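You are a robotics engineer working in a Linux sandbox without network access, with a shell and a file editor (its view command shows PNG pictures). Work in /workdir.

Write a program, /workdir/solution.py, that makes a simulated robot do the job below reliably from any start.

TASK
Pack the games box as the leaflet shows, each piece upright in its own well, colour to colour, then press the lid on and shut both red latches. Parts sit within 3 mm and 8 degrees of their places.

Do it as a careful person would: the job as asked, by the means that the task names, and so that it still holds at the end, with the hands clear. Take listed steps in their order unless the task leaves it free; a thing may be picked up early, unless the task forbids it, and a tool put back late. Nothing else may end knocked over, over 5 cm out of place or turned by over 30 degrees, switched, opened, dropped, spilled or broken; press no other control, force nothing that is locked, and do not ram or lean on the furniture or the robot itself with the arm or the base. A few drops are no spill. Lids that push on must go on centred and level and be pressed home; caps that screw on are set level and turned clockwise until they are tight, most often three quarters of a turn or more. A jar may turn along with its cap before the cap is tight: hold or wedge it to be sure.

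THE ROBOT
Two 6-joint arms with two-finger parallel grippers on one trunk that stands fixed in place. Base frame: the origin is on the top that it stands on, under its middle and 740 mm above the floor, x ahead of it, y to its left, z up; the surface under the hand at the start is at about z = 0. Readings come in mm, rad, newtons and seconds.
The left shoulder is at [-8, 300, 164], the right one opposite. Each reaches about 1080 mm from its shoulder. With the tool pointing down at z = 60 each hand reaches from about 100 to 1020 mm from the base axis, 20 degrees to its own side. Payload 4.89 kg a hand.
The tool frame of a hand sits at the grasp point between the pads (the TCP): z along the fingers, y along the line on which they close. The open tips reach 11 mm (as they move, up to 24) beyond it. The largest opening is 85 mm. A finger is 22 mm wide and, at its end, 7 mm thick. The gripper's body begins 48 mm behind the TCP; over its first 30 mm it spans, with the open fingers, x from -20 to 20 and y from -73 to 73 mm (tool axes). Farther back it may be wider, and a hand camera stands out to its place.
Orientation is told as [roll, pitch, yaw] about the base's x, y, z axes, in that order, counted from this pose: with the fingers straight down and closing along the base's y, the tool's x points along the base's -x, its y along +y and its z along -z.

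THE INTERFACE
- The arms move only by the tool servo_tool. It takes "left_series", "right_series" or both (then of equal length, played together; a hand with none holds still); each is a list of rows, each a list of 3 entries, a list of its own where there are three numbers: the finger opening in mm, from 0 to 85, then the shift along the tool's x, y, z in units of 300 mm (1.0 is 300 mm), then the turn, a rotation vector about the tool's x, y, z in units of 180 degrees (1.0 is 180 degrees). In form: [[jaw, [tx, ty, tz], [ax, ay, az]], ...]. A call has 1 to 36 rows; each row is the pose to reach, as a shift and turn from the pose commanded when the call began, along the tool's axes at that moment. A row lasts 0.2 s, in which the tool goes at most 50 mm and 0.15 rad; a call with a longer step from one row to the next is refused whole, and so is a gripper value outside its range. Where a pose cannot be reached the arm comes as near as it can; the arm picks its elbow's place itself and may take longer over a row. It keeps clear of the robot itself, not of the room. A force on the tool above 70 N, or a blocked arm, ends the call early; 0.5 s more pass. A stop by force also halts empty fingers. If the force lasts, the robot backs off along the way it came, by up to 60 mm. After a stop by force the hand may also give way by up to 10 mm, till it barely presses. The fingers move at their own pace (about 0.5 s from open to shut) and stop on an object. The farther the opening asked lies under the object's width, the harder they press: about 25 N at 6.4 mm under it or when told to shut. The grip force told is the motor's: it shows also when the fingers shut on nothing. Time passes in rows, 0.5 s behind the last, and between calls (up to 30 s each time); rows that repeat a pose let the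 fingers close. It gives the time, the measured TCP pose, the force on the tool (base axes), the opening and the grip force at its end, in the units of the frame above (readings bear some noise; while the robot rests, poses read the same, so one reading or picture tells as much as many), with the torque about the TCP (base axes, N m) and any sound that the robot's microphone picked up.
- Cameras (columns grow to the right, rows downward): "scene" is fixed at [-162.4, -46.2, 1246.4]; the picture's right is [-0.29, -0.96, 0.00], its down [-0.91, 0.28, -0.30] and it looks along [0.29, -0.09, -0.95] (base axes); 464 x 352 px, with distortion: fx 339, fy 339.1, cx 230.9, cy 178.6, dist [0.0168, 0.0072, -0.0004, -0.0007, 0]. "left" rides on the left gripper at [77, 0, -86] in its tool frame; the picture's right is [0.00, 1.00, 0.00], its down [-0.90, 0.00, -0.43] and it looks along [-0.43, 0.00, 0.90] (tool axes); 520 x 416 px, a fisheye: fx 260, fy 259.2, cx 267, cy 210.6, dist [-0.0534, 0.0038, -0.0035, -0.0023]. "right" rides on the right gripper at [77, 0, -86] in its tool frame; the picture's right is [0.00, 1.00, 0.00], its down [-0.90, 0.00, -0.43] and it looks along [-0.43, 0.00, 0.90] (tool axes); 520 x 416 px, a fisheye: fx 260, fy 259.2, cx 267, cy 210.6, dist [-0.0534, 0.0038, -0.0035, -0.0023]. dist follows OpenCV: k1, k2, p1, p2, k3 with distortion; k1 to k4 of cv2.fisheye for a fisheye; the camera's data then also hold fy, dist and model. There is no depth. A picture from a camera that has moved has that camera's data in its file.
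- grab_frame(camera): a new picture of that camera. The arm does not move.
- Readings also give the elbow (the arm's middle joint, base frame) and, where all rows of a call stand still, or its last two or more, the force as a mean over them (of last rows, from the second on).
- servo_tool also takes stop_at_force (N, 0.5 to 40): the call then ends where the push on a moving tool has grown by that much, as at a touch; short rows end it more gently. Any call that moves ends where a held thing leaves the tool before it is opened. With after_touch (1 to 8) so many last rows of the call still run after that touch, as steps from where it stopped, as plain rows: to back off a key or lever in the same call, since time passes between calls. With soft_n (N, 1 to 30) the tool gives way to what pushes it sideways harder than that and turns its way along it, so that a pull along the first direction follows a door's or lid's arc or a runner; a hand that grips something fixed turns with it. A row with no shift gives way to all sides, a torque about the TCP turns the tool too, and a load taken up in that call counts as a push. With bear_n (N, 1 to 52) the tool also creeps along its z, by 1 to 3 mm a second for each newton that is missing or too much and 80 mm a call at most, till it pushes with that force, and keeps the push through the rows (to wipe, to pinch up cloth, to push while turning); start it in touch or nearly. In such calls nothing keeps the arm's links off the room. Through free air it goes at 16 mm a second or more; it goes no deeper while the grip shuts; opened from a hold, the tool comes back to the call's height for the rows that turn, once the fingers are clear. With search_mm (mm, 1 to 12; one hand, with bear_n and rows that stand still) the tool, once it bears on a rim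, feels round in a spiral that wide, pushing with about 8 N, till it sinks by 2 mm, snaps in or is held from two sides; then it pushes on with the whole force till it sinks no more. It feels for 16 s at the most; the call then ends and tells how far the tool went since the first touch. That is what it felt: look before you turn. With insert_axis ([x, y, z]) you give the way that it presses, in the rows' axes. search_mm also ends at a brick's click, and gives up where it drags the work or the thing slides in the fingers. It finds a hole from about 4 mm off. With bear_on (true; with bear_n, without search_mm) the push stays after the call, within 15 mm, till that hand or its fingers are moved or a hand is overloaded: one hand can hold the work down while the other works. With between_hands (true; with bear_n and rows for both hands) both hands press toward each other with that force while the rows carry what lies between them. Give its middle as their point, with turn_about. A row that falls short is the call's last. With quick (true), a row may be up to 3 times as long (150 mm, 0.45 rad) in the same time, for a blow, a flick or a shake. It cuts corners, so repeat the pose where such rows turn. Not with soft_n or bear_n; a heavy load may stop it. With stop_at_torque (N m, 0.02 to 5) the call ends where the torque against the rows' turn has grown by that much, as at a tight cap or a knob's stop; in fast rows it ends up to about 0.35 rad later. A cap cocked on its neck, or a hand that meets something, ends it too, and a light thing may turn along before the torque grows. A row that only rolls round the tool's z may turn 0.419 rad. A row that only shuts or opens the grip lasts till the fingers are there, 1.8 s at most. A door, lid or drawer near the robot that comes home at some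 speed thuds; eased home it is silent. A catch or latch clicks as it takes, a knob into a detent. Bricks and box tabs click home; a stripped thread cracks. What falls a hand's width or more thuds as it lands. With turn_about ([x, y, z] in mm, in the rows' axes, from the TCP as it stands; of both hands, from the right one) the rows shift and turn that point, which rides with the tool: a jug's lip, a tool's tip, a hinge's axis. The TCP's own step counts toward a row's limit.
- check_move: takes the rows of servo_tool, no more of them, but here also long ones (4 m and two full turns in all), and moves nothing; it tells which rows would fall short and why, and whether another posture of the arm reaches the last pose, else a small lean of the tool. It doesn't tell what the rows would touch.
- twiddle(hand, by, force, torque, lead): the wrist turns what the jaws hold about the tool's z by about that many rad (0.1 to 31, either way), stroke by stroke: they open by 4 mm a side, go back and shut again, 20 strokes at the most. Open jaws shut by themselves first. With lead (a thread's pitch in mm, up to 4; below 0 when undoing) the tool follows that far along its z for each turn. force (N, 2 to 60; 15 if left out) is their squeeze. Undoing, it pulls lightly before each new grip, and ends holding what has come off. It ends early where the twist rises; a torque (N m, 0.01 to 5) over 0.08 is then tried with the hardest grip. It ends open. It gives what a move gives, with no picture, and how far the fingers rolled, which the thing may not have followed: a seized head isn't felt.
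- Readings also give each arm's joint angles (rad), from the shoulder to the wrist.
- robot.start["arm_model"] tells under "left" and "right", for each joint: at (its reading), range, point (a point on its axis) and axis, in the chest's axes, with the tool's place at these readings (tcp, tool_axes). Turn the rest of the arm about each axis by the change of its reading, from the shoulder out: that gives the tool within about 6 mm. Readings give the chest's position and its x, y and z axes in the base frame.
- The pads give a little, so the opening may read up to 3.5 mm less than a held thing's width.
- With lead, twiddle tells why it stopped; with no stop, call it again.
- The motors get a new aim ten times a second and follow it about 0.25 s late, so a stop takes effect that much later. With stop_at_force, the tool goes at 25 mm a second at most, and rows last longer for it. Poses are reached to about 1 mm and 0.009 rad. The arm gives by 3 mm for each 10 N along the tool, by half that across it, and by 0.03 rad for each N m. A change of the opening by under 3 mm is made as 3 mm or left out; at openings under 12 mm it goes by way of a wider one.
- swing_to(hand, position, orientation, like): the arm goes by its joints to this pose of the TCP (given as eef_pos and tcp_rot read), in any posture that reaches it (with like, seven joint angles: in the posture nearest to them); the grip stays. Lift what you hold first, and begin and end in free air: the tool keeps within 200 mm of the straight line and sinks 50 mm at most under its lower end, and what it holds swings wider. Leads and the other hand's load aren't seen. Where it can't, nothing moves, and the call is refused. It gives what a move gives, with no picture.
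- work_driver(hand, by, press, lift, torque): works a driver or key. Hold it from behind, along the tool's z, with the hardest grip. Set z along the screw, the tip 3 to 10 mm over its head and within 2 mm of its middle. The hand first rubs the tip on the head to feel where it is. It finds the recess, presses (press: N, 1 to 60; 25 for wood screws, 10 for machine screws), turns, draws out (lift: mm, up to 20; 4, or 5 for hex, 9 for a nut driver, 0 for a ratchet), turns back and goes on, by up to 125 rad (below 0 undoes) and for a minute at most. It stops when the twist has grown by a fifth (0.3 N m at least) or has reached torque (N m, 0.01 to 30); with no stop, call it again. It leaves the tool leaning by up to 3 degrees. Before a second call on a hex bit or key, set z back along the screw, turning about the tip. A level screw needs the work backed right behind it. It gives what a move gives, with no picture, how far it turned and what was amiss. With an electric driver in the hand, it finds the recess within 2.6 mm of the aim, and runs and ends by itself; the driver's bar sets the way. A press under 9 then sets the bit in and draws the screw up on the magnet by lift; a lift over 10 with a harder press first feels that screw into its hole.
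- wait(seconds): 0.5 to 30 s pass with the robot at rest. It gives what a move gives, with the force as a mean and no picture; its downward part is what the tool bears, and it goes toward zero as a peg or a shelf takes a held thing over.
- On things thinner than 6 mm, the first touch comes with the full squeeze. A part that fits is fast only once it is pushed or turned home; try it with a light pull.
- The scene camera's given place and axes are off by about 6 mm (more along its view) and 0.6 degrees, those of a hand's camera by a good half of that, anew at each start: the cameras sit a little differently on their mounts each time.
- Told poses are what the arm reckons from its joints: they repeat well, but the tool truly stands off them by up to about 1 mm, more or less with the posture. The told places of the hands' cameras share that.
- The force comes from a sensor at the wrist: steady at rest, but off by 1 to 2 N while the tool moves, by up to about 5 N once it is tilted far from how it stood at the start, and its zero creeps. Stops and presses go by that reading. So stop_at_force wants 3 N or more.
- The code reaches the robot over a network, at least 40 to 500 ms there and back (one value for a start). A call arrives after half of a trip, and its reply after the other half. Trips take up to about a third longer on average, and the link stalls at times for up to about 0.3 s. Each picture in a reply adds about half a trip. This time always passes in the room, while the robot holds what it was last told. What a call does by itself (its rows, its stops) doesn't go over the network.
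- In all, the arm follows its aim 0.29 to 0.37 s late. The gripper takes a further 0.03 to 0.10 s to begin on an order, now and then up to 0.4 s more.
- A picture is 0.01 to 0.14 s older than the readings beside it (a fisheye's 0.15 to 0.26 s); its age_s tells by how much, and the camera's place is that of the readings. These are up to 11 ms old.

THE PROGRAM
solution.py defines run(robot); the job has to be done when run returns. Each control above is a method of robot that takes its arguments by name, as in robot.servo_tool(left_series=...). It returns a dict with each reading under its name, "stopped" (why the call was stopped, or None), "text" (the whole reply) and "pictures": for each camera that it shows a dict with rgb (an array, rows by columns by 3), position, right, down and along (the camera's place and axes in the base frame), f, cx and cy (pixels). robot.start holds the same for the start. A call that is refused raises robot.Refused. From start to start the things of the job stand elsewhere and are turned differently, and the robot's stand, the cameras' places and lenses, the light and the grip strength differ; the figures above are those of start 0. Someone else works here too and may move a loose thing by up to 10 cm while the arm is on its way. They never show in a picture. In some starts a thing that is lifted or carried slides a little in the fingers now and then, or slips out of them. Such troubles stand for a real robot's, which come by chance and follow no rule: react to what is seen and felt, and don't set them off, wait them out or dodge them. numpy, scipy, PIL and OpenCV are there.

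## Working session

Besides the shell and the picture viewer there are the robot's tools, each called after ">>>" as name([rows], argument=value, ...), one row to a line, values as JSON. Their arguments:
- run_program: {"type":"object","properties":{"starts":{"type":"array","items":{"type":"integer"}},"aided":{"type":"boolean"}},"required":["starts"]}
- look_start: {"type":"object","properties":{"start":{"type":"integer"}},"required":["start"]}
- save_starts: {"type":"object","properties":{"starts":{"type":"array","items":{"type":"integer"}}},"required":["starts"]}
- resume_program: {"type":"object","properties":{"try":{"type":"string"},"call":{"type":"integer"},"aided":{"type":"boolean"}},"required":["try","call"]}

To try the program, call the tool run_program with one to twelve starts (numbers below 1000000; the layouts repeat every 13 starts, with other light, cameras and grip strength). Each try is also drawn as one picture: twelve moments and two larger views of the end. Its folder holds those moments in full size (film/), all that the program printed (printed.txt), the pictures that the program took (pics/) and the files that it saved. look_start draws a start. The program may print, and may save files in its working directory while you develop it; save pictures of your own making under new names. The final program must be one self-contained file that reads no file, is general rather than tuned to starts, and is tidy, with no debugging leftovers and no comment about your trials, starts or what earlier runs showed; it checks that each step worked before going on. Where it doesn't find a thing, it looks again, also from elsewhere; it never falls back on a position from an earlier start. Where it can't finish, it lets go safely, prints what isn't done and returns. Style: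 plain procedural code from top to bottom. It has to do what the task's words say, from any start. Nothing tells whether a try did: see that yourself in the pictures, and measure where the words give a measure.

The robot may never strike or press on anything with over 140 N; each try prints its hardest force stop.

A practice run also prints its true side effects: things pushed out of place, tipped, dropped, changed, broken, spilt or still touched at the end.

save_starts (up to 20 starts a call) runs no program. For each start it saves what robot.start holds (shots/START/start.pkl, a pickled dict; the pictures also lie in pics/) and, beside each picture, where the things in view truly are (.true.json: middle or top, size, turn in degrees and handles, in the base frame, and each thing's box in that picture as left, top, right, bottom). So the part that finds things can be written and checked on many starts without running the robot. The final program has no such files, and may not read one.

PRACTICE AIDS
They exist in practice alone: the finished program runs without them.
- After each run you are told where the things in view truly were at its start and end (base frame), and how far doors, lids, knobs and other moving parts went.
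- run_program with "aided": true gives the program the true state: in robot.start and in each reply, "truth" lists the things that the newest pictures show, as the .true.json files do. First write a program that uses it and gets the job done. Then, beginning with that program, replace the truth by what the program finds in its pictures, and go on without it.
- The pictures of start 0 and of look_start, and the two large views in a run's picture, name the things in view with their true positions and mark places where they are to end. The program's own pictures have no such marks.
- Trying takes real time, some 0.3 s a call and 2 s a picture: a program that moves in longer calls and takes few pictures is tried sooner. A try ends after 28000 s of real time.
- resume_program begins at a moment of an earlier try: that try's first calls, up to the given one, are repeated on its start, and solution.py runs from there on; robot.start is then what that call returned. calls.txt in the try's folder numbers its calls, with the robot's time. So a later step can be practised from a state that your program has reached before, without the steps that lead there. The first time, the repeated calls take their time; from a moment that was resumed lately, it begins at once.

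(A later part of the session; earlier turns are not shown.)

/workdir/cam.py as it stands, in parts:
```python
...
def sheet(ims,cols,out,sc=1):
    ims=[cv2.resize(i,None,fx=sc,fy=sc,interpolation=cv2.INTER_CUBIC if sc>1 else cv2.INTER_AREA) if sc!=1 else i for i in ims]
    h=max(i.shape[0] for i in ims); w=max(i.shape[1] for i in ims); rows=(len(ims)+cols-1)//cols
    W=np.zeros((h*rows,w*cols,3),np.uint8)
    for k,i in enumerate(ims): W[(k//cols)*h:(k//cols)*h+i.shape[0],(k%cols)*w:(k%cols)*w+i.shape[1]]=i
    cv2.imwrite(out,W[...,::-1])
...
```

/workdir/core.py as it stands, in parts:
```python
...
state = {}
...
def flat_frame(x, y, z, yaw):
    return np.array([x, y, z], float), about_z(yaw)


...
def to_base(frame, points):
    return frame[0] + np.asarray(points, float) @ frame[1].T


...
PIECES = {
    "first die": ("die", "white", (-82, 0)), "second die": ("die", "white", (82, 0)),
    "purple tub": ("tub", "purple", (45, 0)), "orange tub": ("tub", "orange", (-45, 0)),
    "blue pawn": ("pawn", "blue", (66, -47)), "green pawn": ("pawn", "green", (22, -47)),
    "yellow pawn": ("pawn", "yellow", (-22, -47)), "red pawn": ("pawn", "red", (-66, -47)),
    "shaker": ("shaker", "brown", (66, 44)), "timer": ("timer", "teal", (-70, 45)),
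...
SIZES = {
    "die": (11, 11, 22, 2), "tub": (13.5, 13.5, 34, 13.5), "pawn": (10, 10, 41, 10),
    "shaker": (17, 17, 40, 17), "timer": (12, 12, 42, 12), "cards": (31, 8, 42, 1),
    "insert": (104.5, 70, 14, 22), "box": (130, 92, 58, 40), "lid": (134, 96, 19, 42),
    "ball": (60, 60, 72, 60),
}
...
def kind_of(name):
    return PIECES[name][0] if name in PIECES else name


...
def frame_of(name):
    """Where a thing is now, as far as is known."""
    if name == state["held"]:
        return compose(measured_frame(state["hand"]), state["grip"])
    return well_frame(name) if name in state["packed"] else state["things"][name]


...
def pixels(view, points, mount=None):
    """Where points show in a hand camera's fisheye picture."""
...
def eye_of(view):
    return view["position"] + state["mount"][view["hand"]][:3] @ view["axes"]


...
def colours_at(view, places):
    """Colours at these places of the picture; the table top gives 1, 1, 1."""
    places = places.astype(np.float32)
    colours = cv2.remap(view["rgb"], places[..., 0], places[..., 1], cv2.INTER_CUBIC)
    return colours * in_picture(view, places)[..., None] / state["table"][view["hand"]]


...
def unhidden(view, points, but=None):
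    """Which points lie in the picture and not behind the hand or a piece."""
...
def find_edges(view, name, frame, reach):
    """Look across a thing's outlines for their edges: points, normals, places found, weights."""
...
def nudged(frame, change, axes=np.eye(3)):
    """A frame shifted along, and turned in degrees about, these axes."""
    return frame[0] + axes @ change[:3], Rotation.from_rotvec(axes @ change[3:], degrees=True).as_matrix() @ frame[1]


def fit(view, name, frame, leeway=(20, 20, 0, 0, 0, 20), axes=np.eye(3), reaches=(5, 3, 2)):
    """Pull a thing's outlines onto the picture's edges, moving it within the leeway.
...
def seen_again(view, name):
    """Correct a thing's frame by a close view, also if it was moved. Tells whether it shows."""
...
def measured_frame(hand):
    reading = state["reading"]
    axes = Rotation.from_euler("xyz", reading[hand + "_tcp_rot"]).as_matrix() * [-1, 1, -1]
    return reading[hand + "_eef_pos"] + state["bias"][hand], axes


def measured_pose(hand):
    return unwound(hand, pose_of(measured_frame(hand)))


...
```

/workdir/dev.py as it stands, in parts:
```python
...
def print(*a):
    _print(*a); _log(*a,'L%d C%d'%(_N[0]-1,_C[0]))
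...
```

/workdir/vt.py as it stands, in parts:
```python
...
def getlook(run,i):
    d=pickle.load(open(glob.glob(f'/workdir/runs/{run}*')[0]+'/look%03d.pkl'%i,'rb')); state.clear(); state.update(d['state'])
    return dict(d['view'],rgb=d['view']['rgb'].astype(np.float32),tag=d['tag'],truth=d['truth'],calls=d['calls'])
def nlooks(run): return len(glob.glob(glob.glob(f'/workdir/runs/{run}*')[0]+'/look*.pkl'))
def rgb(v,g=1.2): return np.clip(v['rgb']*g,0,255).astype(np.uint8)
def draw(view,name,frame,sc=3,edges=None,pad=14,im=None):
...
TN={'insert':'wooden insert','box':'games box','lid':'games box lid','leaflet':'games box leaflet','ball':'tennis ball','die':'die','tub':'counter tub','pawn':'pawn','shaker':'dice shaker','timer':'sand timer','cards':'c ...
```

View /workdir/v/a.png

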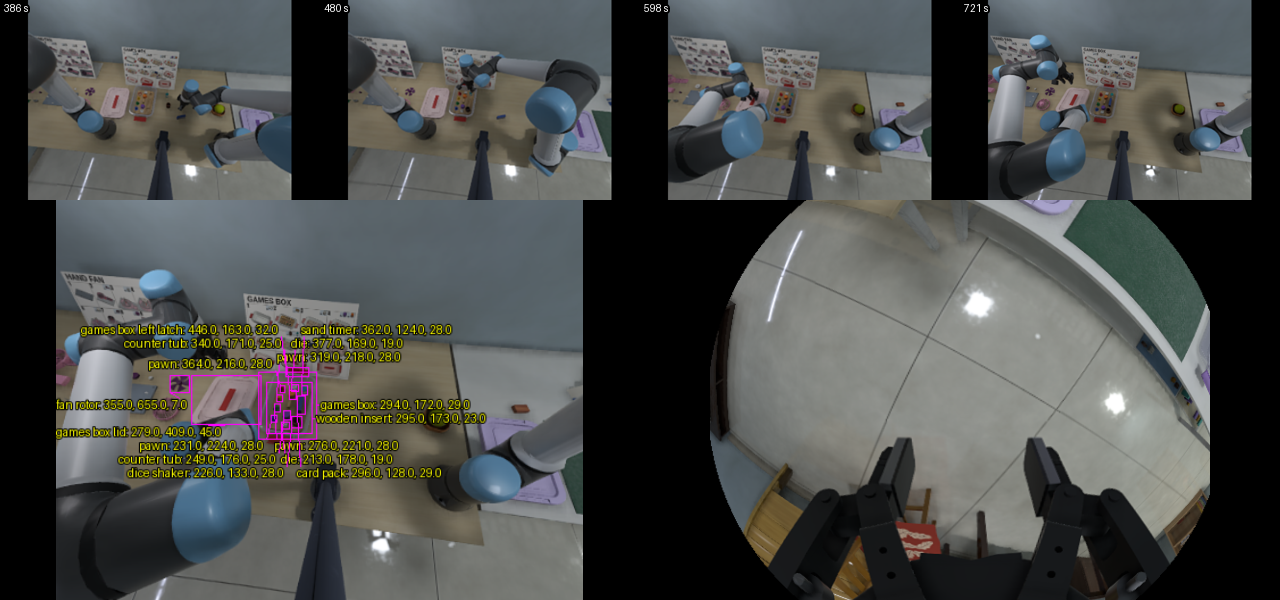

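```bash
cd /workdir && cat > t13.py <<'E'
from vt import *
ims=[]
for r,i in (('025_start19',52),('025_start19',55),('025_start19',56)):
    v=getlook(r,i); ims.append(rgb(v,1.6)); print(r,i,v['tag'],measured_pose(v['hand']),state['held'],[(t['centre'],t.get('yaw'),t.get('size')) for t in v['truth'] if t['name']==TN.get(kind_of(state['held'] or 'lid'))])
    if i>52:
        best=max((fit(v,'lid',nudged(flat_frame(279,409,36,0),np.array([0,0,0,0,a,0])),(20,20,10,10,10,10),reaches=(10,6,3,2))[:2] for a in (-20,-10,0,10,20)),key=lambda x:x[1]); print(best[0][0],Rotation.from_matrix(best[0][1]).as_rotvec(degrees=True),best[1])
sheet(ims,3,'v/a.png')
E
python t13.py; sed -n '323,342p' runs/025_start19/calls.txt | tr '\n' ';'
```

```text
025_start19 52 take<g [281.12 398.23 136.08   1.47   7.79] None [([281.0, 408.0, 10.0], -179.0, [268.0, 192.0, 19.0])]
025_start19 55 take<g [281.75 408.64 135.89   0.31   8.08] None [([280.0, 409.0, 45.0], -180.0, [268.0, 192.0, 19.0])]
[277.94 408.91  35.66] [-0.14 15.88  0.18] 0.8805970149253731
025_start19 56 search<g [336.94 408.55 220.     0.29  -0.  ] None [([280.0, 409.0, 45.0], -180.0, [268.0, 192.0, 19.0])]
[277.8  408.8   35.71] [-0.19 15.65 -0.  ] 0.9572192513368984
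323 569.8 s servo_tool;324 570.8 s servo_tool;325 576.3 s servo_tool;326 577.8 s servo_tool;327 578.9 s wait;328 578.9 s grab_frame;329 580.3 s servo_tool;330 581.2 s servo_tool;331 582.0 s servo_tool;332 582.9 s servo_tool;333 583.7 s servo_tool;334 585.9 s servo_tool;335 587.5 s wait;336 588.5 s servo_tool;337 593.8 s servo_tool;338 595.3 s servo_tool;339 596.6 s servo_tool;340 597.9 s servo_tool;341 599.1 s servo_tool;342 603.0 s servo_tool;
```

View /workdir/v/a.png

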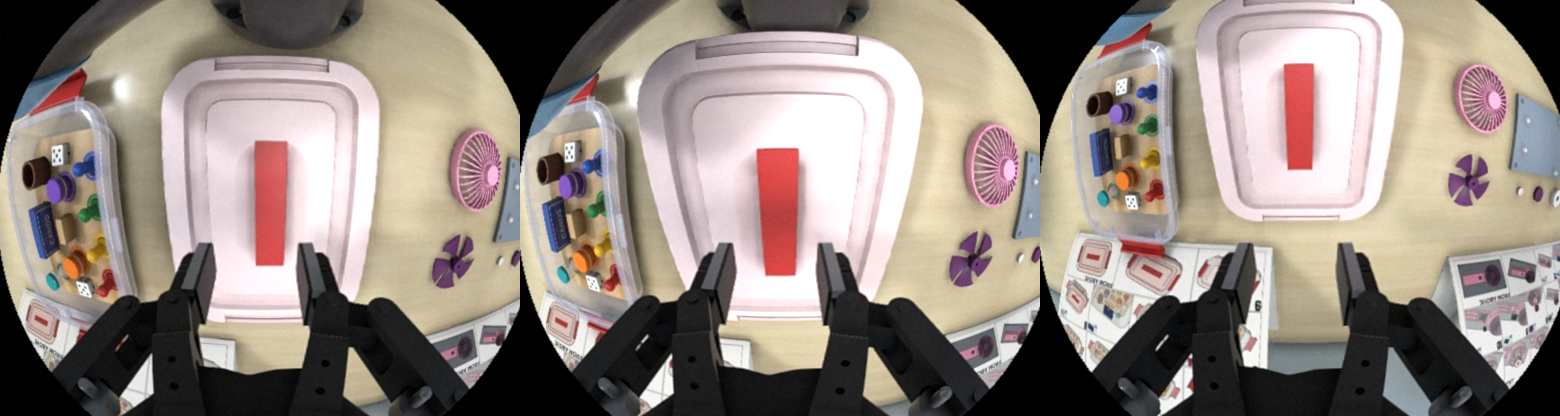

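```bash
cd /workdir && cat > t17.py <<'E'
from vt import *
import os
runs=sorted(os.path.basename(r) for p in sys.argv[1:] for r in glob.glob('runs/'+p+'*'))
for r in runs:
    o=[]
    for i in range(nlooks(r)):
        v=getlook(r,i)
        if not v['tag'].startswith('grip_seen') or not v['truth']: continue
        n=state['held']; f0=frame_of(n); tool=measured_frame(v['hand']); h=SIZES[kind_of(n)][2]/2
        c=to_base(f0,[0,0,h]); d=min((t['centre']-c for t in v['truth'] if t['name']==TN[kind_of(n)]),key=np.linalg.norm,default=np.full(3,99))
        if n in PIECES:
            f,s,e=fit(v,n,f0,(0,0,8,0,0,0),np.eye(3),(7,4,2)); 
            o.append('%s%s %.0f,%.0f|%.1f s%.1f n%d'%(n[:3],'*' if abs(measured_pose(v['hand'])[4])>4 else '',(d@tool[1])[0],d[2],f[0][2]-f0[0][2],s,len(e[0])))
        else: o.append('%s %.0f,%.0f'%(n[:3],(d@tool[1])[0],d[2]))
    print(r[-2:],'; '.join(o))
E
python t17.py 023 025
```

```text
17 ins -0,12; fir* -1,0|3.2 s0.3 n59; sec -0,0|0.7 s0.5 n76; pur* -0,0|1.0 s0.6 n80; ora -0,0|-0.9 s0.7 n103; blu -1,-0|-0.6 s0.4 n65; gre* 0,-1|-0.5 s0.6 n101; yel -0,-0|0.3 s0.6 n63; red -0,-1|-0.2 s0.5 n64; sha 1,-0|-0.5 s0.8 n151; tim -0,1|-0.1 s0.5 n134; car* -0,-1|-1.2 s0.8 n137; lid 2,0
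13 ins -0,6; fir 0,0|-0.3 s0.7 n89; sec* 0,0|3.0 s0.3 n119; pur 1,4|2.6 s0.6 n113; ora 0,0|0.0 s0.8 n104; blu 1,-0|0.8 s0.3 n65; gre 1,-0|0.2 s0.5 n64; yel 1,0|0.1 s0.3 n64; red -0,-2|-0.7 s0.2 n63; sha 0,0|1.1 s0.5 n148; tim -0,0|0.5 s0.4 n136; car -1,1|0.7 s0.9 n187; lid 0,-0
14 ins -1,12; fir -0,0|0.3 s0.4 n88
15 ins 1,12; fir -0,-0|0.8 s0.5 n75; sec -0,-0|0.5 s0.6 n84; pur 0,0|-0.3 s0.6 n109; ora 0,-0|0.1 s0.8 n110; blu 0,-0|-0.1 s0.3 n65; gre 0,-0|0.8 s0.4 n66
16 ins -0,12; fir 0,-1|-2.0 s0.6 n76; sec -1,0|-0.1 s0.6 n83; pur* -2,0|0.3 s0.6 n108; ora -0,-0|-0.4 s0.4 n99; blu 0,-0|0.3 s0.4 n65; gre 0,-2|-4.3 s0.2 n64; yel 0,-0|0.7 s0.7 n68; red 1,-0|-0.5 s0.4 n69; sha -0,0|-0.6 s0.6 n159; tim -0,0|-0.1 s0.6 n140; car* 1,-3|-1.1 s0.7 n141; lid -0,0
18 ins -0,12; fir -1,0|0.3 s0.7 n91; sec 0,-0|-0.2 s0.6 n90; pur 1,-0|0.1 s0.6 n114; ora -1,0|0.1 s0.7 n116; blu 1,-0|0.8 s0.4 n72; gre 1,-0|0.2 s0.4 n74; yel -0,-0|-0.0 s0.6 n57; red -1,-1|0.2 s0.7 n60; sha 0,1|1.0 s0.8 n144; tim* 0,0|-2.7 s0.5 n89; car -0,-0|-0.4 s0.7 n203; lid 1,-0
19 ins -0,13; fir 1,1|1.2 s0.5 n83; sec* -1,-2|-2.7 s0.6 n59; pur* -1,0|-0.1 s0.8 n117; ora* 0,1|0.2 s0.8 n122; blu -1,0|0.4 s0.3 n66; gre -1,-0|0.2 s0.4 n61; yel -0,0|0.8 s0.8 n64; red -0,0|0.8 s0.7 n65; sha -1,-0|0.3 s0.8 n130; tim 0,0|0.0 s0.5 n142; car 0,1|0.4 s0.8 n189; lid -2,-2
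20 ins 1,12; fir 1,-5|-5.0 s0.5 n80; fir 1,0|0.2 s0.4 n85; sec -0,-1|-1.5 s0.4 n92; pur -1,-0|-0.1 s0.6 n112; ora -0,0|0.2 s0.8 n113; blu 0,-2|-2.1 s0.3 n72; gre -0,-0|-0.8 s0.2 n66; yel -1,-0|0.6 s0.7 n72; red 0,-0|0.5 s0.8 n70; sha* -0,-0|0.3 s0.8 n126; tim -0,-0|-0.4 s0.6 n149; car 2,1|0.3 s0.7 n196; lid 28,-75
21 ins 1,12
```

```bash
cd /workdir && cat > t13.py <<'E'
from vt import *
ims=[]
want=[('023','first die'),('025_start13','second die'),('025_start13','purple tub'),('025_start13','red pawn'),('025_start16','green pawn'),('025_start16','cards'),('025_start18','timer'),('025_start19','second die'),('025_start20','blue pawn'),('025_start20','shaker')]
for r,n in want:
    for i in range(nlooks(r)):
        v=getlook(r,i)
        if v['tag'].startswith('grip_seen') and state['held']==n: break
    f0=frame_of(n); e=find_edges(v,n,f0,2); ims.append(draw(v,n,f0,sc=4,edges=e,pad=12))
sheet(ims,5,'v/a.png')
E
python t13.py; grep -h -B1 -A1 "search:" runs/025_*/log.txt | cut -c1-100
```

```text
  168 lower 8.0 at [226.1  18.   44.3 -72.1  -0. ] miss [-0.6  0.1] L15
  168       search: ['the right tool went since the first touch: [-0.2, 1.1, 0.0]']
  225 mount_from [2.4 2.6 0.9] [-0.23, 0.15, -0.56] q0.95
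--
  432 lower 7.7 at [251.6  90.3  48.1 -12.    0. ] miss [ 0.  -0.1] L37
  432       search: ['the left tool went since the first touch: [0.8, 0.8, -0.8]']
  466 take red pawn left [ 209.3 -343.1   39.3  -14.5   -0.4] w14.0 dx0.1 L39 C231
--
  610       stopped stopped in row 3 (left hand): it sank and bears again, or is held from two sides
  610       search: ['the left tool went since the first touch: [0.0, -0.1, -9.3]']
  640 take lid left [311.9 349.2  34.4   0.    0.3] w26.9 dx14.6 L60 C342
--
  316       stopped stopped in row 3 (left hand): it sank and bears again, or is held from two sides
  316       search: ['the left tool went since the first touch: [0.0, 0.2, -8.8]']
  337 take orange tub left [ 392.4  143.2   40.1 -180.     0.3] w26.8 dx-0.4 L30 C149
--
  658       stopped stopped in row 3 (right hand): it sank and bears again, or is held from two side
  658       search: ['the right tool went since the first touch: [0.1, 0.2, -9.8]']
  703 take lid left [320.2 464.   34.    0.4   0.3] w26.8 dx14.8 L57 C338
--
  290 lower 7.7 at [238.4 227.5  48.  135.1   0. ] miss [0.5 0.2] L27
  290       search: ['the right tool went since the first touch: [0.0, 1.4, -1.4]']
  325 take green pawn right [ 142.1 -142.7   39.1  135.2   -0. ] w13.9 dx-0.0 L29 C167
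--
  172 lower 4.9 at [385.4 207.3  44.6  -9.8   0. ] miss [-0.6 -0.3] L15
  172       search: ['the right tool went since the first touch: [-0.3, 0.7, 0.0]']
  189 Setback: the first die does not go into its well L15 C81
```

View /workdir/v/a.png

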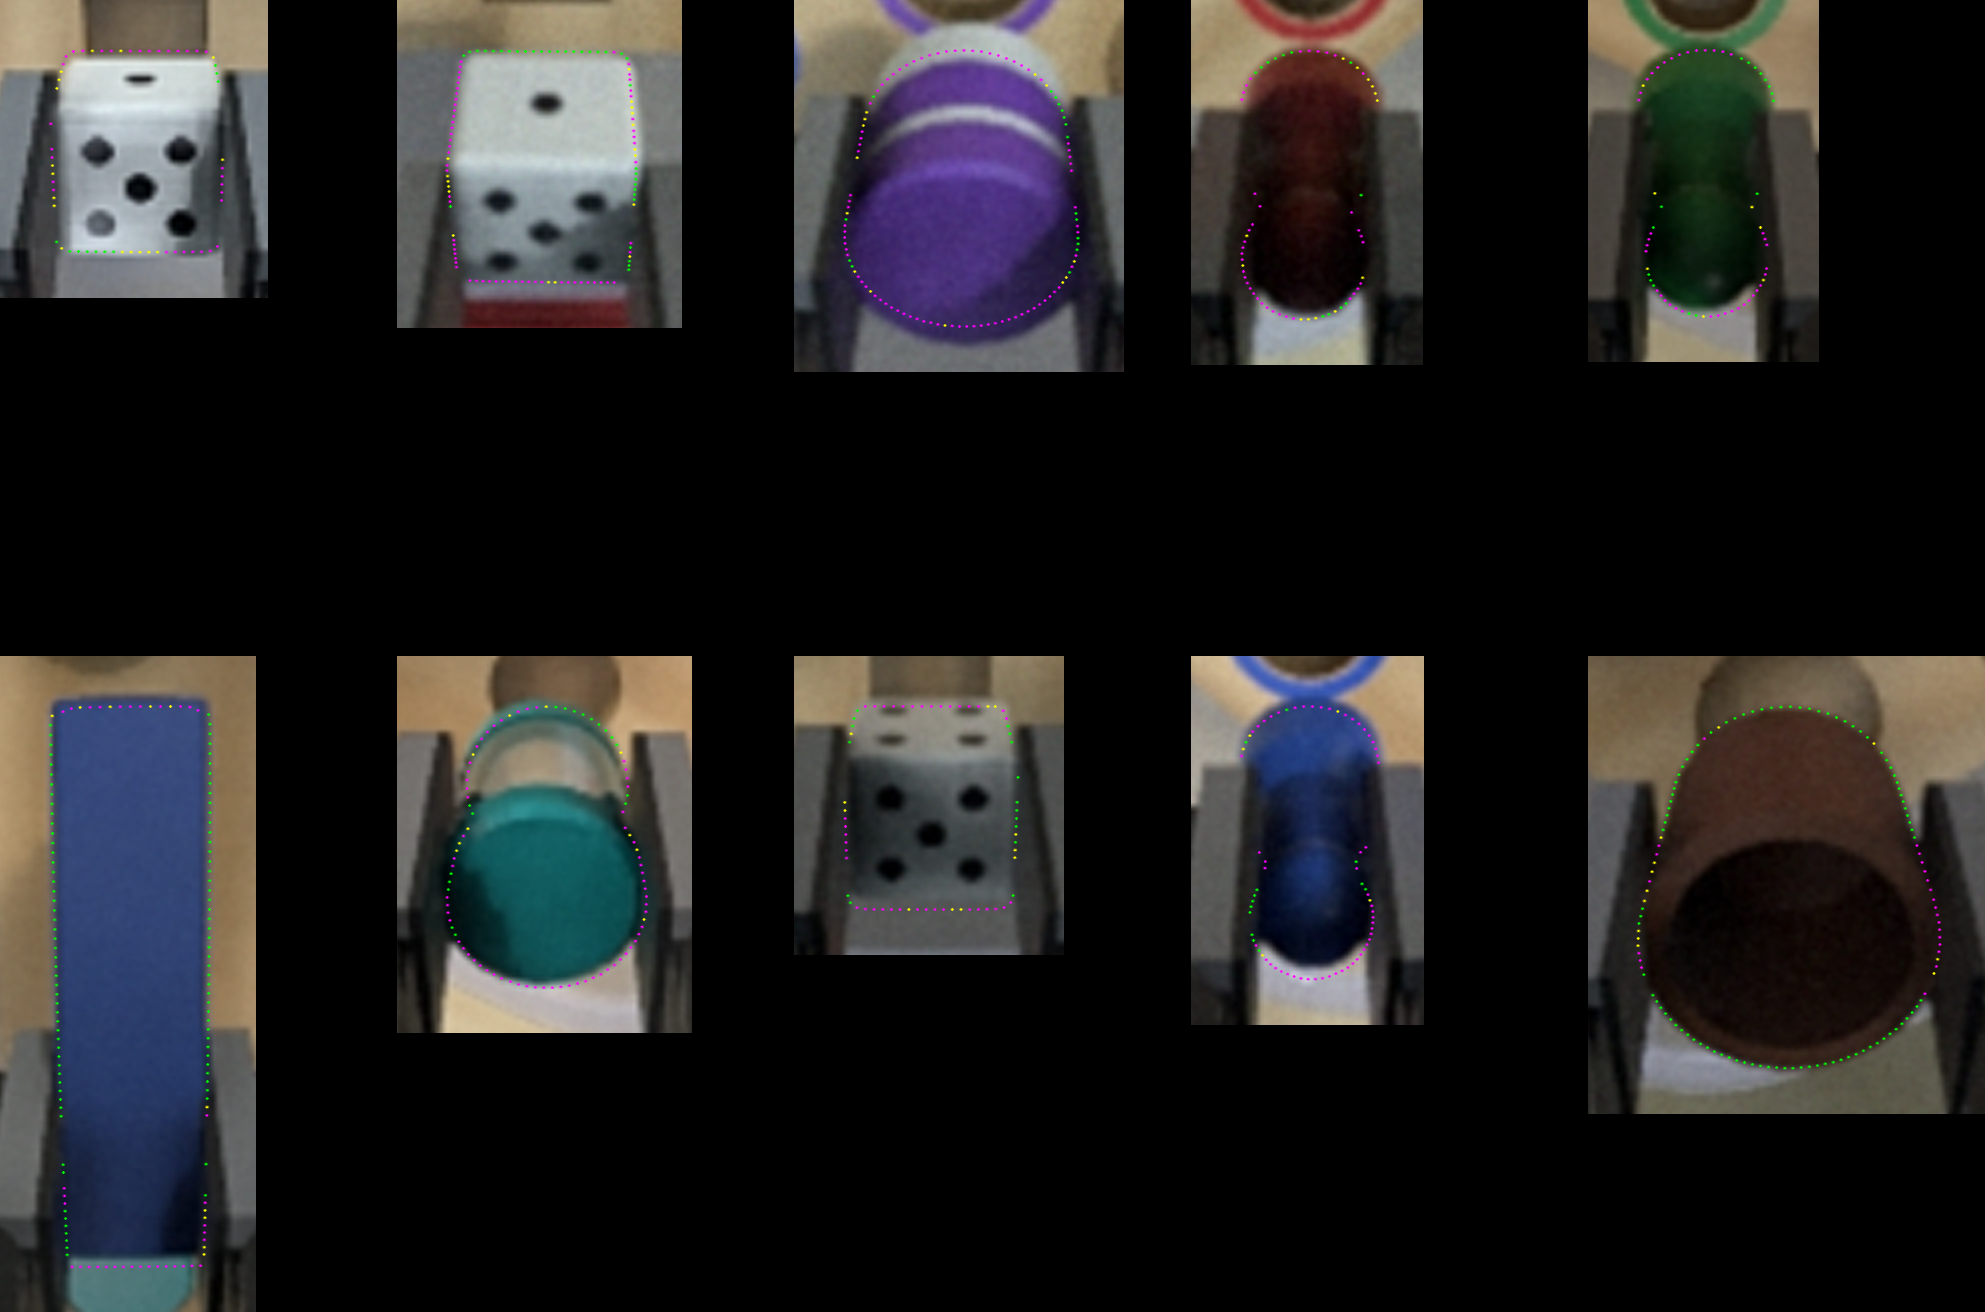

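```bash
cd /workdir && cat > t13.py <<'E'
from vt import *
best={}
for r in ('023','025_start13','025_start16','025_start18','025_start19','025_start20'):
    for i in range(14,nlooks(r)):
        v=getlook(r,i)
        if not v['tag'].startswith('take'): continue
        for n in ('cards','timer','purple tub','shaker','second die'):
            if n in state['packed'] or n==state['held']: continue
            f=frame_of(n); d=eye_of(v)-to_base(f,[0,0,20]); L=np.linalg.norm(d)
            side=np.hypot(*d[:2])/L if n!='cards' else abs(d@f[1][:,1])/L
            if unhidden(v,to_base(f,[[0,0,0],[0,0,40]]),n).all(): best.setdefault(n,[]).append((side/L,r,i))
ims=[]
for n in best:
    for sc,r,i in sorted(best[n])[::-1][:3]:
        v=getlook(r,i); seen_again(v,n); f=frame_of(n); d=eye_of(v)-f[0]; 
        if n=='cards': ny=f[1][:,1]*np.sign(d@f[1][:,1]); o=f[0]+8*ny
        else: ny=d*[1,1,0]/np.hypot(*d[:2]); o=f[0]
        ex=np.cross([0,0,1],ny); xs=np.arange(-35,35,.25); zs=np.arange(60,-15,-.25)
        g=o+xs[None,:,None]*ex+zs[:,None,None]*np.array([0,0,1])
        ims.append(np.clip(colours_at(v,pixels(v,g))*190,0,255).astype(np.uint8))
sheet(ims,6,'v/a.png')
E
python t13.py
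```

```text
(no output)
```

View /workdir/v/a.png

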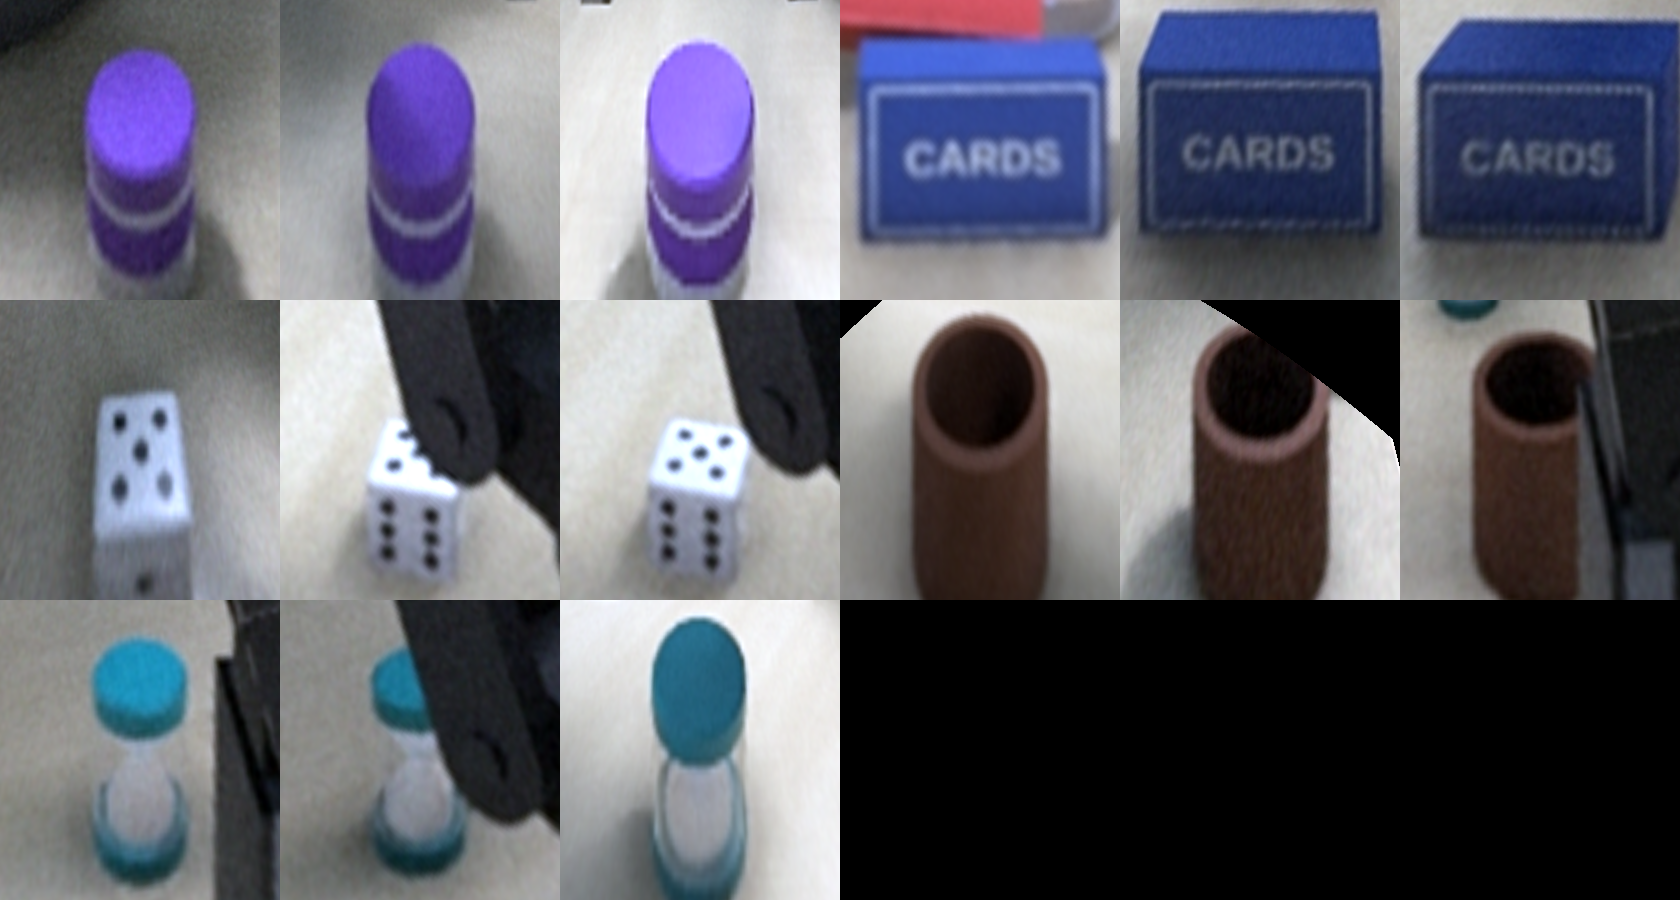

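```bash
cd /workdir && ls && cat mk.sh && wc -l src/* && cat src/p1*.py src/p2*.py
```

```text
c1.py
c2.py
cam.py
core.py
dev.py
ds.py
e11.py
e12.py
e13.py
e14.py
e15.py
e16.py
e17.py
e18.py
e19.py
e20.py
e21.py
ed.py
explib.py
hv.py
lay.py
m1.py
m2.py
m3.py
m4.npy
mk.sh
mounts.pkl
o1.txt
o2.txt
pics
res.sh
runs
shots
shp.py
solution.py
src
start0
t1.py
t10.py
t11.py
t12.py
t13.py
t14.py
t15.py
t16.py
t17.py
t2.py
t3.py
t4.py
t5.py
t6.py
t7.py
t8.py
t9.py
things.pkl
up.py
v
vt.py
#!/bin/bash
cd /workdir; cat src/p[1-9]_*.py > core.py
if [ "$1" = final ]; then cp core.py solution.py; else cat core.py dev.py $1 > solution.py; fi
python -m pyflakes core.py 2>/dev/null; python -c "import solution"
  122 src/p1_head.py
  155 src/p2_things.py
  324 src/p3_see.py
  125 src/p4_plan.py
  100 src/p5_move.py
  247 src/p6_hold.py
  251 src/p7_job.py
 1324 total
"""Pack the games box: insert, eleven pieces, lid and both latches.

Lengths are in mm and angles in degrees, in the robot's base frame. A hand's pose is
[x, y, z, yaw, lean]: the fingers point down, turned by yaw about the vertical and leant about
the line on which they close. A thing's frame is (origin, axes).
"""
import cv2
import numpy as np
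from scipy.ndimage import gaussian_filter1d
from scipy.optimize import least_squares
from scipy.spatial.transform import Rotation

# ---------------------------------------------------------------- the robot

SIDE = {"left": 1, "right": -1}
OTHER = {"left": "right", "right": "left"}
BASE = {"left": np.array([60.0, 420.0]), "right": np.array([60.0, -420.0])}
SHOULDER_HEIGHT, ARM_OFFSET, WRIST_LINK, HAND_LENGTH = 164, 134, 100, 242
CAMERA_PLACE = np.array([77.0, 0.0, -86.0])
READY_HEADING, PARK_HEADING, PARK_RADIUS, PARK_HEIGHT = -10, 150, 420, 360
FAR_BOUND = 675
TABLE = np.array([[-90, -500], [FAR_BOUND, 540]])

# Hand places (x, y, yaw) that overlook the table, and nearer ones for a search.
SURVEY = {"left": [(160, -180, -90), (400, -120, 0), (390, 300, 0)],
          "right": [(160, 170, 90), (420, 60, 0), (460, -300, 0)]}
SURVEY_HEIGHT = 320
SEARCH_PLACES = [(120, -220), (330, -350), (520, -280), (350, -100), (150, -60), (150, 190), (380, 130), (380, 370)]
HOVER, SPARE, RELEASE = 45, 15, 8

# What is known at the moment: the last readings, the hand at work, the jaw orders, the
# corrections of the camera mounts, the frames of the things seen and what the hand carries.
state = {}


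class Setback(Exception):
    """A step did not work out; the caller looks again and has another go."""


# ---------------------------------------------------------------- geometry

def wrap(angle, period=360):
    return (angle + period / 2) % period - period / 2


def about_z(angle):
    return Rotation.from_euler("z", angle, degrees=True).as_matrix()


def flat_frame(x, y, z, yaw):
    return np.array([x, y, z], float), about_z(yaw)


def yaw_of(frame):
    return np.degrees(np.arctan2(frame[1][1, 0], frame[1][0, 0]))


def to_base(frame, points):
    return frame[0] + np.asarray(points, float) @ frame[1].T


def to_local(frame, points):
    return (np.asarray(points, float) - frame[0]) @ frame[1]


def compose(outer, inner):
    return to_base(outer, inner[0]), outer[1] @ inner[1]


def relative(outer, frame):
    return to_local(outer, frame[0]), outer[1].T @ frame[1]


def turned(frame, angle):
    """The frame turned on the spot about the vertical."""
    return frame[0], about_z(angle) @ frame[1]


def tool_axes(poses):
    angles = np.asarray(poses, float)[..., [4, 3]]
    return Rotation.from_euler("yz", angles, degrees=True).as_matrix() * [-1, 1, -1]


def tool_frame(pose):
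    return np.array(pose[:3], float), tool_axes(pose)


def pose_of(frame):
    place, axes = frame
    return np.array([*place, *np.degrees([np.arctan2(-axes[0, 1], axes[1, 1]), np.arctan2(axes[2, 0], -axes[2, 2])])])


def pose_for(goal, grip):
    """The pose of the hand that brings a thing, held in this frame of the tool, to the goal."""
    return pose_of(compose(goal, relative(grip, flat_frame(0, 0, 0, 0))))


def shifted(pose, x=0.0, y=0.0, z=0.0):
    return np.asarray(pose, float) + [x, y, z, 0, 0]


def solid(frame, middle, half, radius=0.0):
    """A prism in a frame; its plan is a rectangle with corners of that radius."""
    return to_base(frame, middle), frame[1], np.array(half, float), radius


def post(x, y, radius, bottom, top):
    return solid(flat_frame(x, y, 0, 0), [0, 0, (bottom + top) / 2],
                 [radius, radius, (top - bottom) / 2], radius)


def distance_to(solids, points):
    """Signed distance from each point to the nearest of the solids."""
    nearest = np.full(points.shape[:-1], 1e3)
    for middle, axes, half, radius in solids:
        q = np.abs((points - middle) @ axes) - half
        x, y, z = q[..., 0] + radius, q[..., 1] + radius, q[..., 2]
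        plan = np.hypot(np.maximum(x, 0), np.maximum(y, 0)) + np.minimum(np.maximum(x, y), 0) - radius
        gap = np.hypot(np.maximum(plan, 0), np.maximum(z, 0)) + np.minimum(np.maximum(plan, z), 0)
        nearest = np.minimum(nearest, gap)
    return nearest


# ---------------------------------------------------------------- the things

# Colours as two tints relative to the table top, with the least and the most brightness.
COLOURS = {
    "table": (0, 0, 0, 9), "wood": (0.06, 0.12, 0.25, 9), "brown": (0.23, 0.22, 0, 0.55),
    "white": (-0.05, -0.17, 0.45, 9), "pink": (0.025, -0.14, 0.5, 9), "red": (0.7, 0.35, 0.15, 9),
    "orange": (0.42, 0.6, 0.4, 9), "yellow": (0.15, 0.65, 0.3, 9), "lime": (-0.17, 0.91, 0.2, 9),
    "green": (-0.48, 0.04, 0.12, 9), "teal": (-0.54, -0.54, 0.2, 9), "blue": (-0.18, -0.78, 0.12, 9),
    "purple": (0.15, -0.63, 0.2, 9),
}
TINTS = np.array([[1, -1, 0], [1, 1, -2]]) / np.sqrt([[2], [6]])

# The pieces in the leaflet's order: kind, colour and the place of the well in the insert.
PIECES = {
    "first die": ("die", "white", (-82, 0)), "second die": ("die", "white", (82, 0)),
    "purple tub": ("tub", "purple", (45, 0)), "orange tub": ("tub", "orange", (-45, 0)),
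    "blue pawn": ("pawn", "blue", (66, -47)), "green pawn": ("pawn", "green", (22, -47)),
    "yellow pawn": ("pawn", "yellow", (-22, -47)), "red pawn": ("pawn", "red", (-66, -47)),
    "shaker": ("shaker", "brown", (66, 44)), "timer": ("timer", "teal", (-70, 45)),
    "cards": ("cards", "blue", (-4, 45)),
}
# Half length, half width, height and corner radius; the origin is the middle of the foot.
SIZES = {
    "die": (11, 11, 22, 2), "tub": (13.5, 13.5, 34, 13.5), "pawn": (10, 10, 41, 10),
    "shaker": (17, 17, 40, 17), "timer": (12, 12, 42, 12), "cards": (31, 8, 42, 1),
    "insert": (104.5, 70, 14, 22), "box": (130, 92, 58, 40), "lid": (134, 96, 19, 42),
    "ball": (60, 60, 72, 60),
}
WELLS = {"die": (11.7, 11.7, 0), "tub": (13.6, 13.6, 13.6), "pawn": (10.5, 10.5, 10.5),
         "shaker": (17.7, 17.7, 17.7), "timer": (12.7, 12.7, 12.7), "cards": (31.8, 8.8, 0)}
RINGS = {"tub": 18, "pawn": 14.9}
SYMMETRY = {"die": 90, "cards": 180, "insert": 180, "lid": 180}
# How a thing is held: its width there, the height of the finger tips, and how far off its middle at most.
GRIPS = {"die": (22, 12.5, 11), "tub": (27, 16, 6), "pawn": (14, 15, 6), "shaker": (34, 18, 6),
         "timer": (24, 18, 6), "cards": (16, 18, 22), "insert": (12, 18, 0), "lid": (27, 10.2, 30)}
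BOX_FLOOR, WELL_DEPTH, LID_SEAT, STRAP_HEIGHT = 4, 10, 45.5, 18.5
HINGE_X, HINGE_Z, LATCH_HALF_WIDTH, HOOK_HEIGHT, LATCH_OPEN = 137, 38, 43.4, 26.3, 118
# The way of the finger tip's edge round a hinge while it shuts the latch: mm outward and upward.
LATCH_PATH = [(37, -32), (30.6, -32), (29.9, -26.4), (28.3, -20), (26.5, -14), (26, -8.3), (24.7, -2.8), (22.7, 2.4),
              (20, 7), (17, 11), (13.2, 14.3), (10, 16.4), (6, 18), (2.5, 18.7)]
LEAFLET_HALF_WIDTH, LEAFLET_LENGTH, LEAFLET_SLOPE = 210, 297, 63


def kind_of(name):
    return PIECES[name][0] if name in PIECES else name


def rounded(half_x, half_y, radius, *heights):
    """Points round a rectangle with rounded corners, at each of the heights."""
    angles = np.radians(np.concatenate([np.linspace(0, 90, 10) + 90 * k for k in range(4)]))
    corners = np.repeat([[1, 1], [-1, 1], [-1, -1], [1, -1]], 10, axis=0)
    plan = corners * [half_x - radius, half_y - radius] + radius * np.c_[np.cos(angles), np.sin(angles)]
    return np.vstack([np.c_[plan, np.full(len(plan), z)] for z in heights])


def disc(radius, *heights):
    return rounded(radius, radius, radius, *heights)


def sphere(radius, height):
    return np.vstack([disc(radius * np.cos(a), height + radius * np.sin(a)) for a in np.linspace(-1.4, 1.4, 11)])


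def latch_frame(box, end, angle):
    """The frame of a latch that stands open by the angle: on its hinge, x outward when shut."""
    hinge = compose(box, flat_frame(end * HINGE_X, 0, HINGE_Z, 90 - 90 * end))
    return compose(hinge, (np.zeros(3), Rotation.from_euler("y", angle, degrees=True).as_matrix()))


def parts_of(name):
    """The look of a thing, as convex parts: (points, colour, colour around it)."""
    kind = kind_of(name)
    if name in PIECES:
        shapes = {"die": [rounded(10.9, 10.9, 2, 1, 21.2)], "cards": [rounded(30.7, 7.8, 0, 1, 41.8)],
                  "tub": [disc(13.25, 27, 34), disc(13.3, 12.4, 24)], "shaker": [disc(16.9, 0.8, 40)],
                  "timer": [disc(11.3, 35, 42), disc(11.8, 2.5, 5)],
                  "pawn": [disc(9.6, 1, 12), disc(5.5, 12, 30), sphere(7, 33.8)]}
        return [(points, PIECES[name][1], "table") for points in shapes[kind]]
    if kind == "insert":
        parts = [(rounded(104.5, 70, 22, 0, 14), "wood", None)]
        for piece, (shape, colour, (x, y)) in PIECES.items():
            if shape in RINGS:
                parts.append((disc(RINGS[shape], 14) + [x, y, 0], colour, "wood"))
            if piece not in state["packed"]:
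                parts.append((rounded(*WELLS[shape], 14) + [x, y, 0], "shade", "wood"))
        return parts
    if kind == "hook":
        return [(rounded(7.3, 44.2, 0, HOOK_HEIGHT) - [7.7, 0, 0], "red", "pink")]
    if kind == "box":
        latch = [[x, s * LATCH_HALF_WIDTH, z] for x, z in ((1.5, -2.5), (2.8, 25.8), (-14.6, 26.6)) for s in (-1, 1)]
        latches = [(to_base(latch_frame(flat_frame(0, 0, 0, 0), end, LATCH_OPEN), latch), "red", "table") for end in (-1, 1)]
        return [(rounded(128.8, 90.9, 40, 45, 58), "white", "table"), *latches]
    if kind == "lid":
        return [(rounded(132.7, 94.9, 42.5, 8, 18.6), "pink", "table"), (rounded(57.6, 13.2, 0, 15, 17.1), "red", "pink")]
    if kind == "leaflet":
        rise = np.array([np.cos(np.radians(LEAFLET_SLOPE)), 0, np.sin(np.radians(LEAFLET_SLOPE))])
        margins = [(LEAFLET_HALF_WIDTH * np.array(sides), up) for sides, up in (((0.94, 1), 130), ((-1, -0.94), 130), ((-1, 1), 14))]
        return [(np.array([up * rise + [0, y, 0] for up in (0, top) for y in sides]), "white", "table") for sides, top in margins]
    return [(sphere(33, 38), "lime", "table")]


def balls_of(name):
    """Balls [x, y, z, radius] in a thing's frame that line its sides."""
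    half_x, half_y, height, corner = SIZES[kind_of(name)]
    radius = min(half_x, half_y, height / 2)
    levels = np.linspace(radius, height - radius, int(np.ceil(height / radius)) - 1)
    ring = rounded(half_x - radius, half_y - radius, max(corner - radius, 0), 0)
    ring = np.vstack([ring, ring[:1]])
    along = np.append(0, np.cumsum(np.linalg.norm(np.diff(ring, axis=0), axis=1)))
    stations = np.linspace(0, along[-1], int(along[-1] / max(radius, 14)) + 1, endpoint=False)
    plan = np.c_[np.interp(stations, along, ring[:, 0]), np.interp(stations, along, ring[:, 1])]
    return np.array([[x, y, z, radius + (corner < radius) * 2] for x, y in plan for z in levels])


def solids_of(name, frame):
    """What the hand has to keep clear of."""
    if name == "leaflet":
        sheet = compose(frame, (np.zeros(3), Rotation.from_euler("y", 90 - LEAFLET_SLOPE, degrees=True).as_matrix()))
        return [solid(sheet, [60, 0, LEAFLET_LENGTH / 2], [60, LEAFLET_HALF_WIDTH, LEAFLET_LENGTH / 2])]
    half_x, half_y, height, corner = SIZES[kind_of(name)]
    if name == "box":
        return [part for s in (-1, 1) for part in (
            solid(frame, [0, s * (half_y - 5), height - 9], [half_x, 5, 9]),
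            solid(frame, [s * (half_x - 5), 0, height - 9], [5, half_y, 9]),
            solid(frame, [0, s * (half_y - 9), 20], [half_x - 8, 4, 20]),
            solid(frame, [s * (half_x - 10), 0, 20], [5, half_y - 8, 20]),
            solid(frame, [s * (HINGE_X + 12), 0, HINGE_Z - 5], [19, LATCH_HALF_WIDTH, 9]))]
    if name == "insert":
        return [solid(frame, [0, 0, 2], [half_x, half_y, 2], corner), solid(frame, [0, 0, 26], [15, 6, 12])]
    return [solid(frame, [0, 0, height / 2], [half_x, half_y, height / 2], corner)]


def well_frame(name):
    return compose(frame_of("insert"), flat_frame(*PIECES[name][2], SIZES["insert"][2] - WELL_DEPTH, 0))


def frame_of(name):
    """Where a thing is now, as far as is known."""
    if name == state["held"]:
        return compose(measured_frame(state["hand"]), state["grip"])
    return well_frame(name) if name in state["packed"] else state["things"][name]


def obstacles(*without):
    return [part for name in state["things"] if name != state["held"] and name not in without
            for part in solids_of(name, frame_of(name))]


def moved_balls(frame, balls):
    return np.c_[to_base(frame, balls[:, :3]), balls[:, 3]]


def carried_balls():
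    return state["held"] and moved_balls(state["grip"], balls_of(state["held"]))
```

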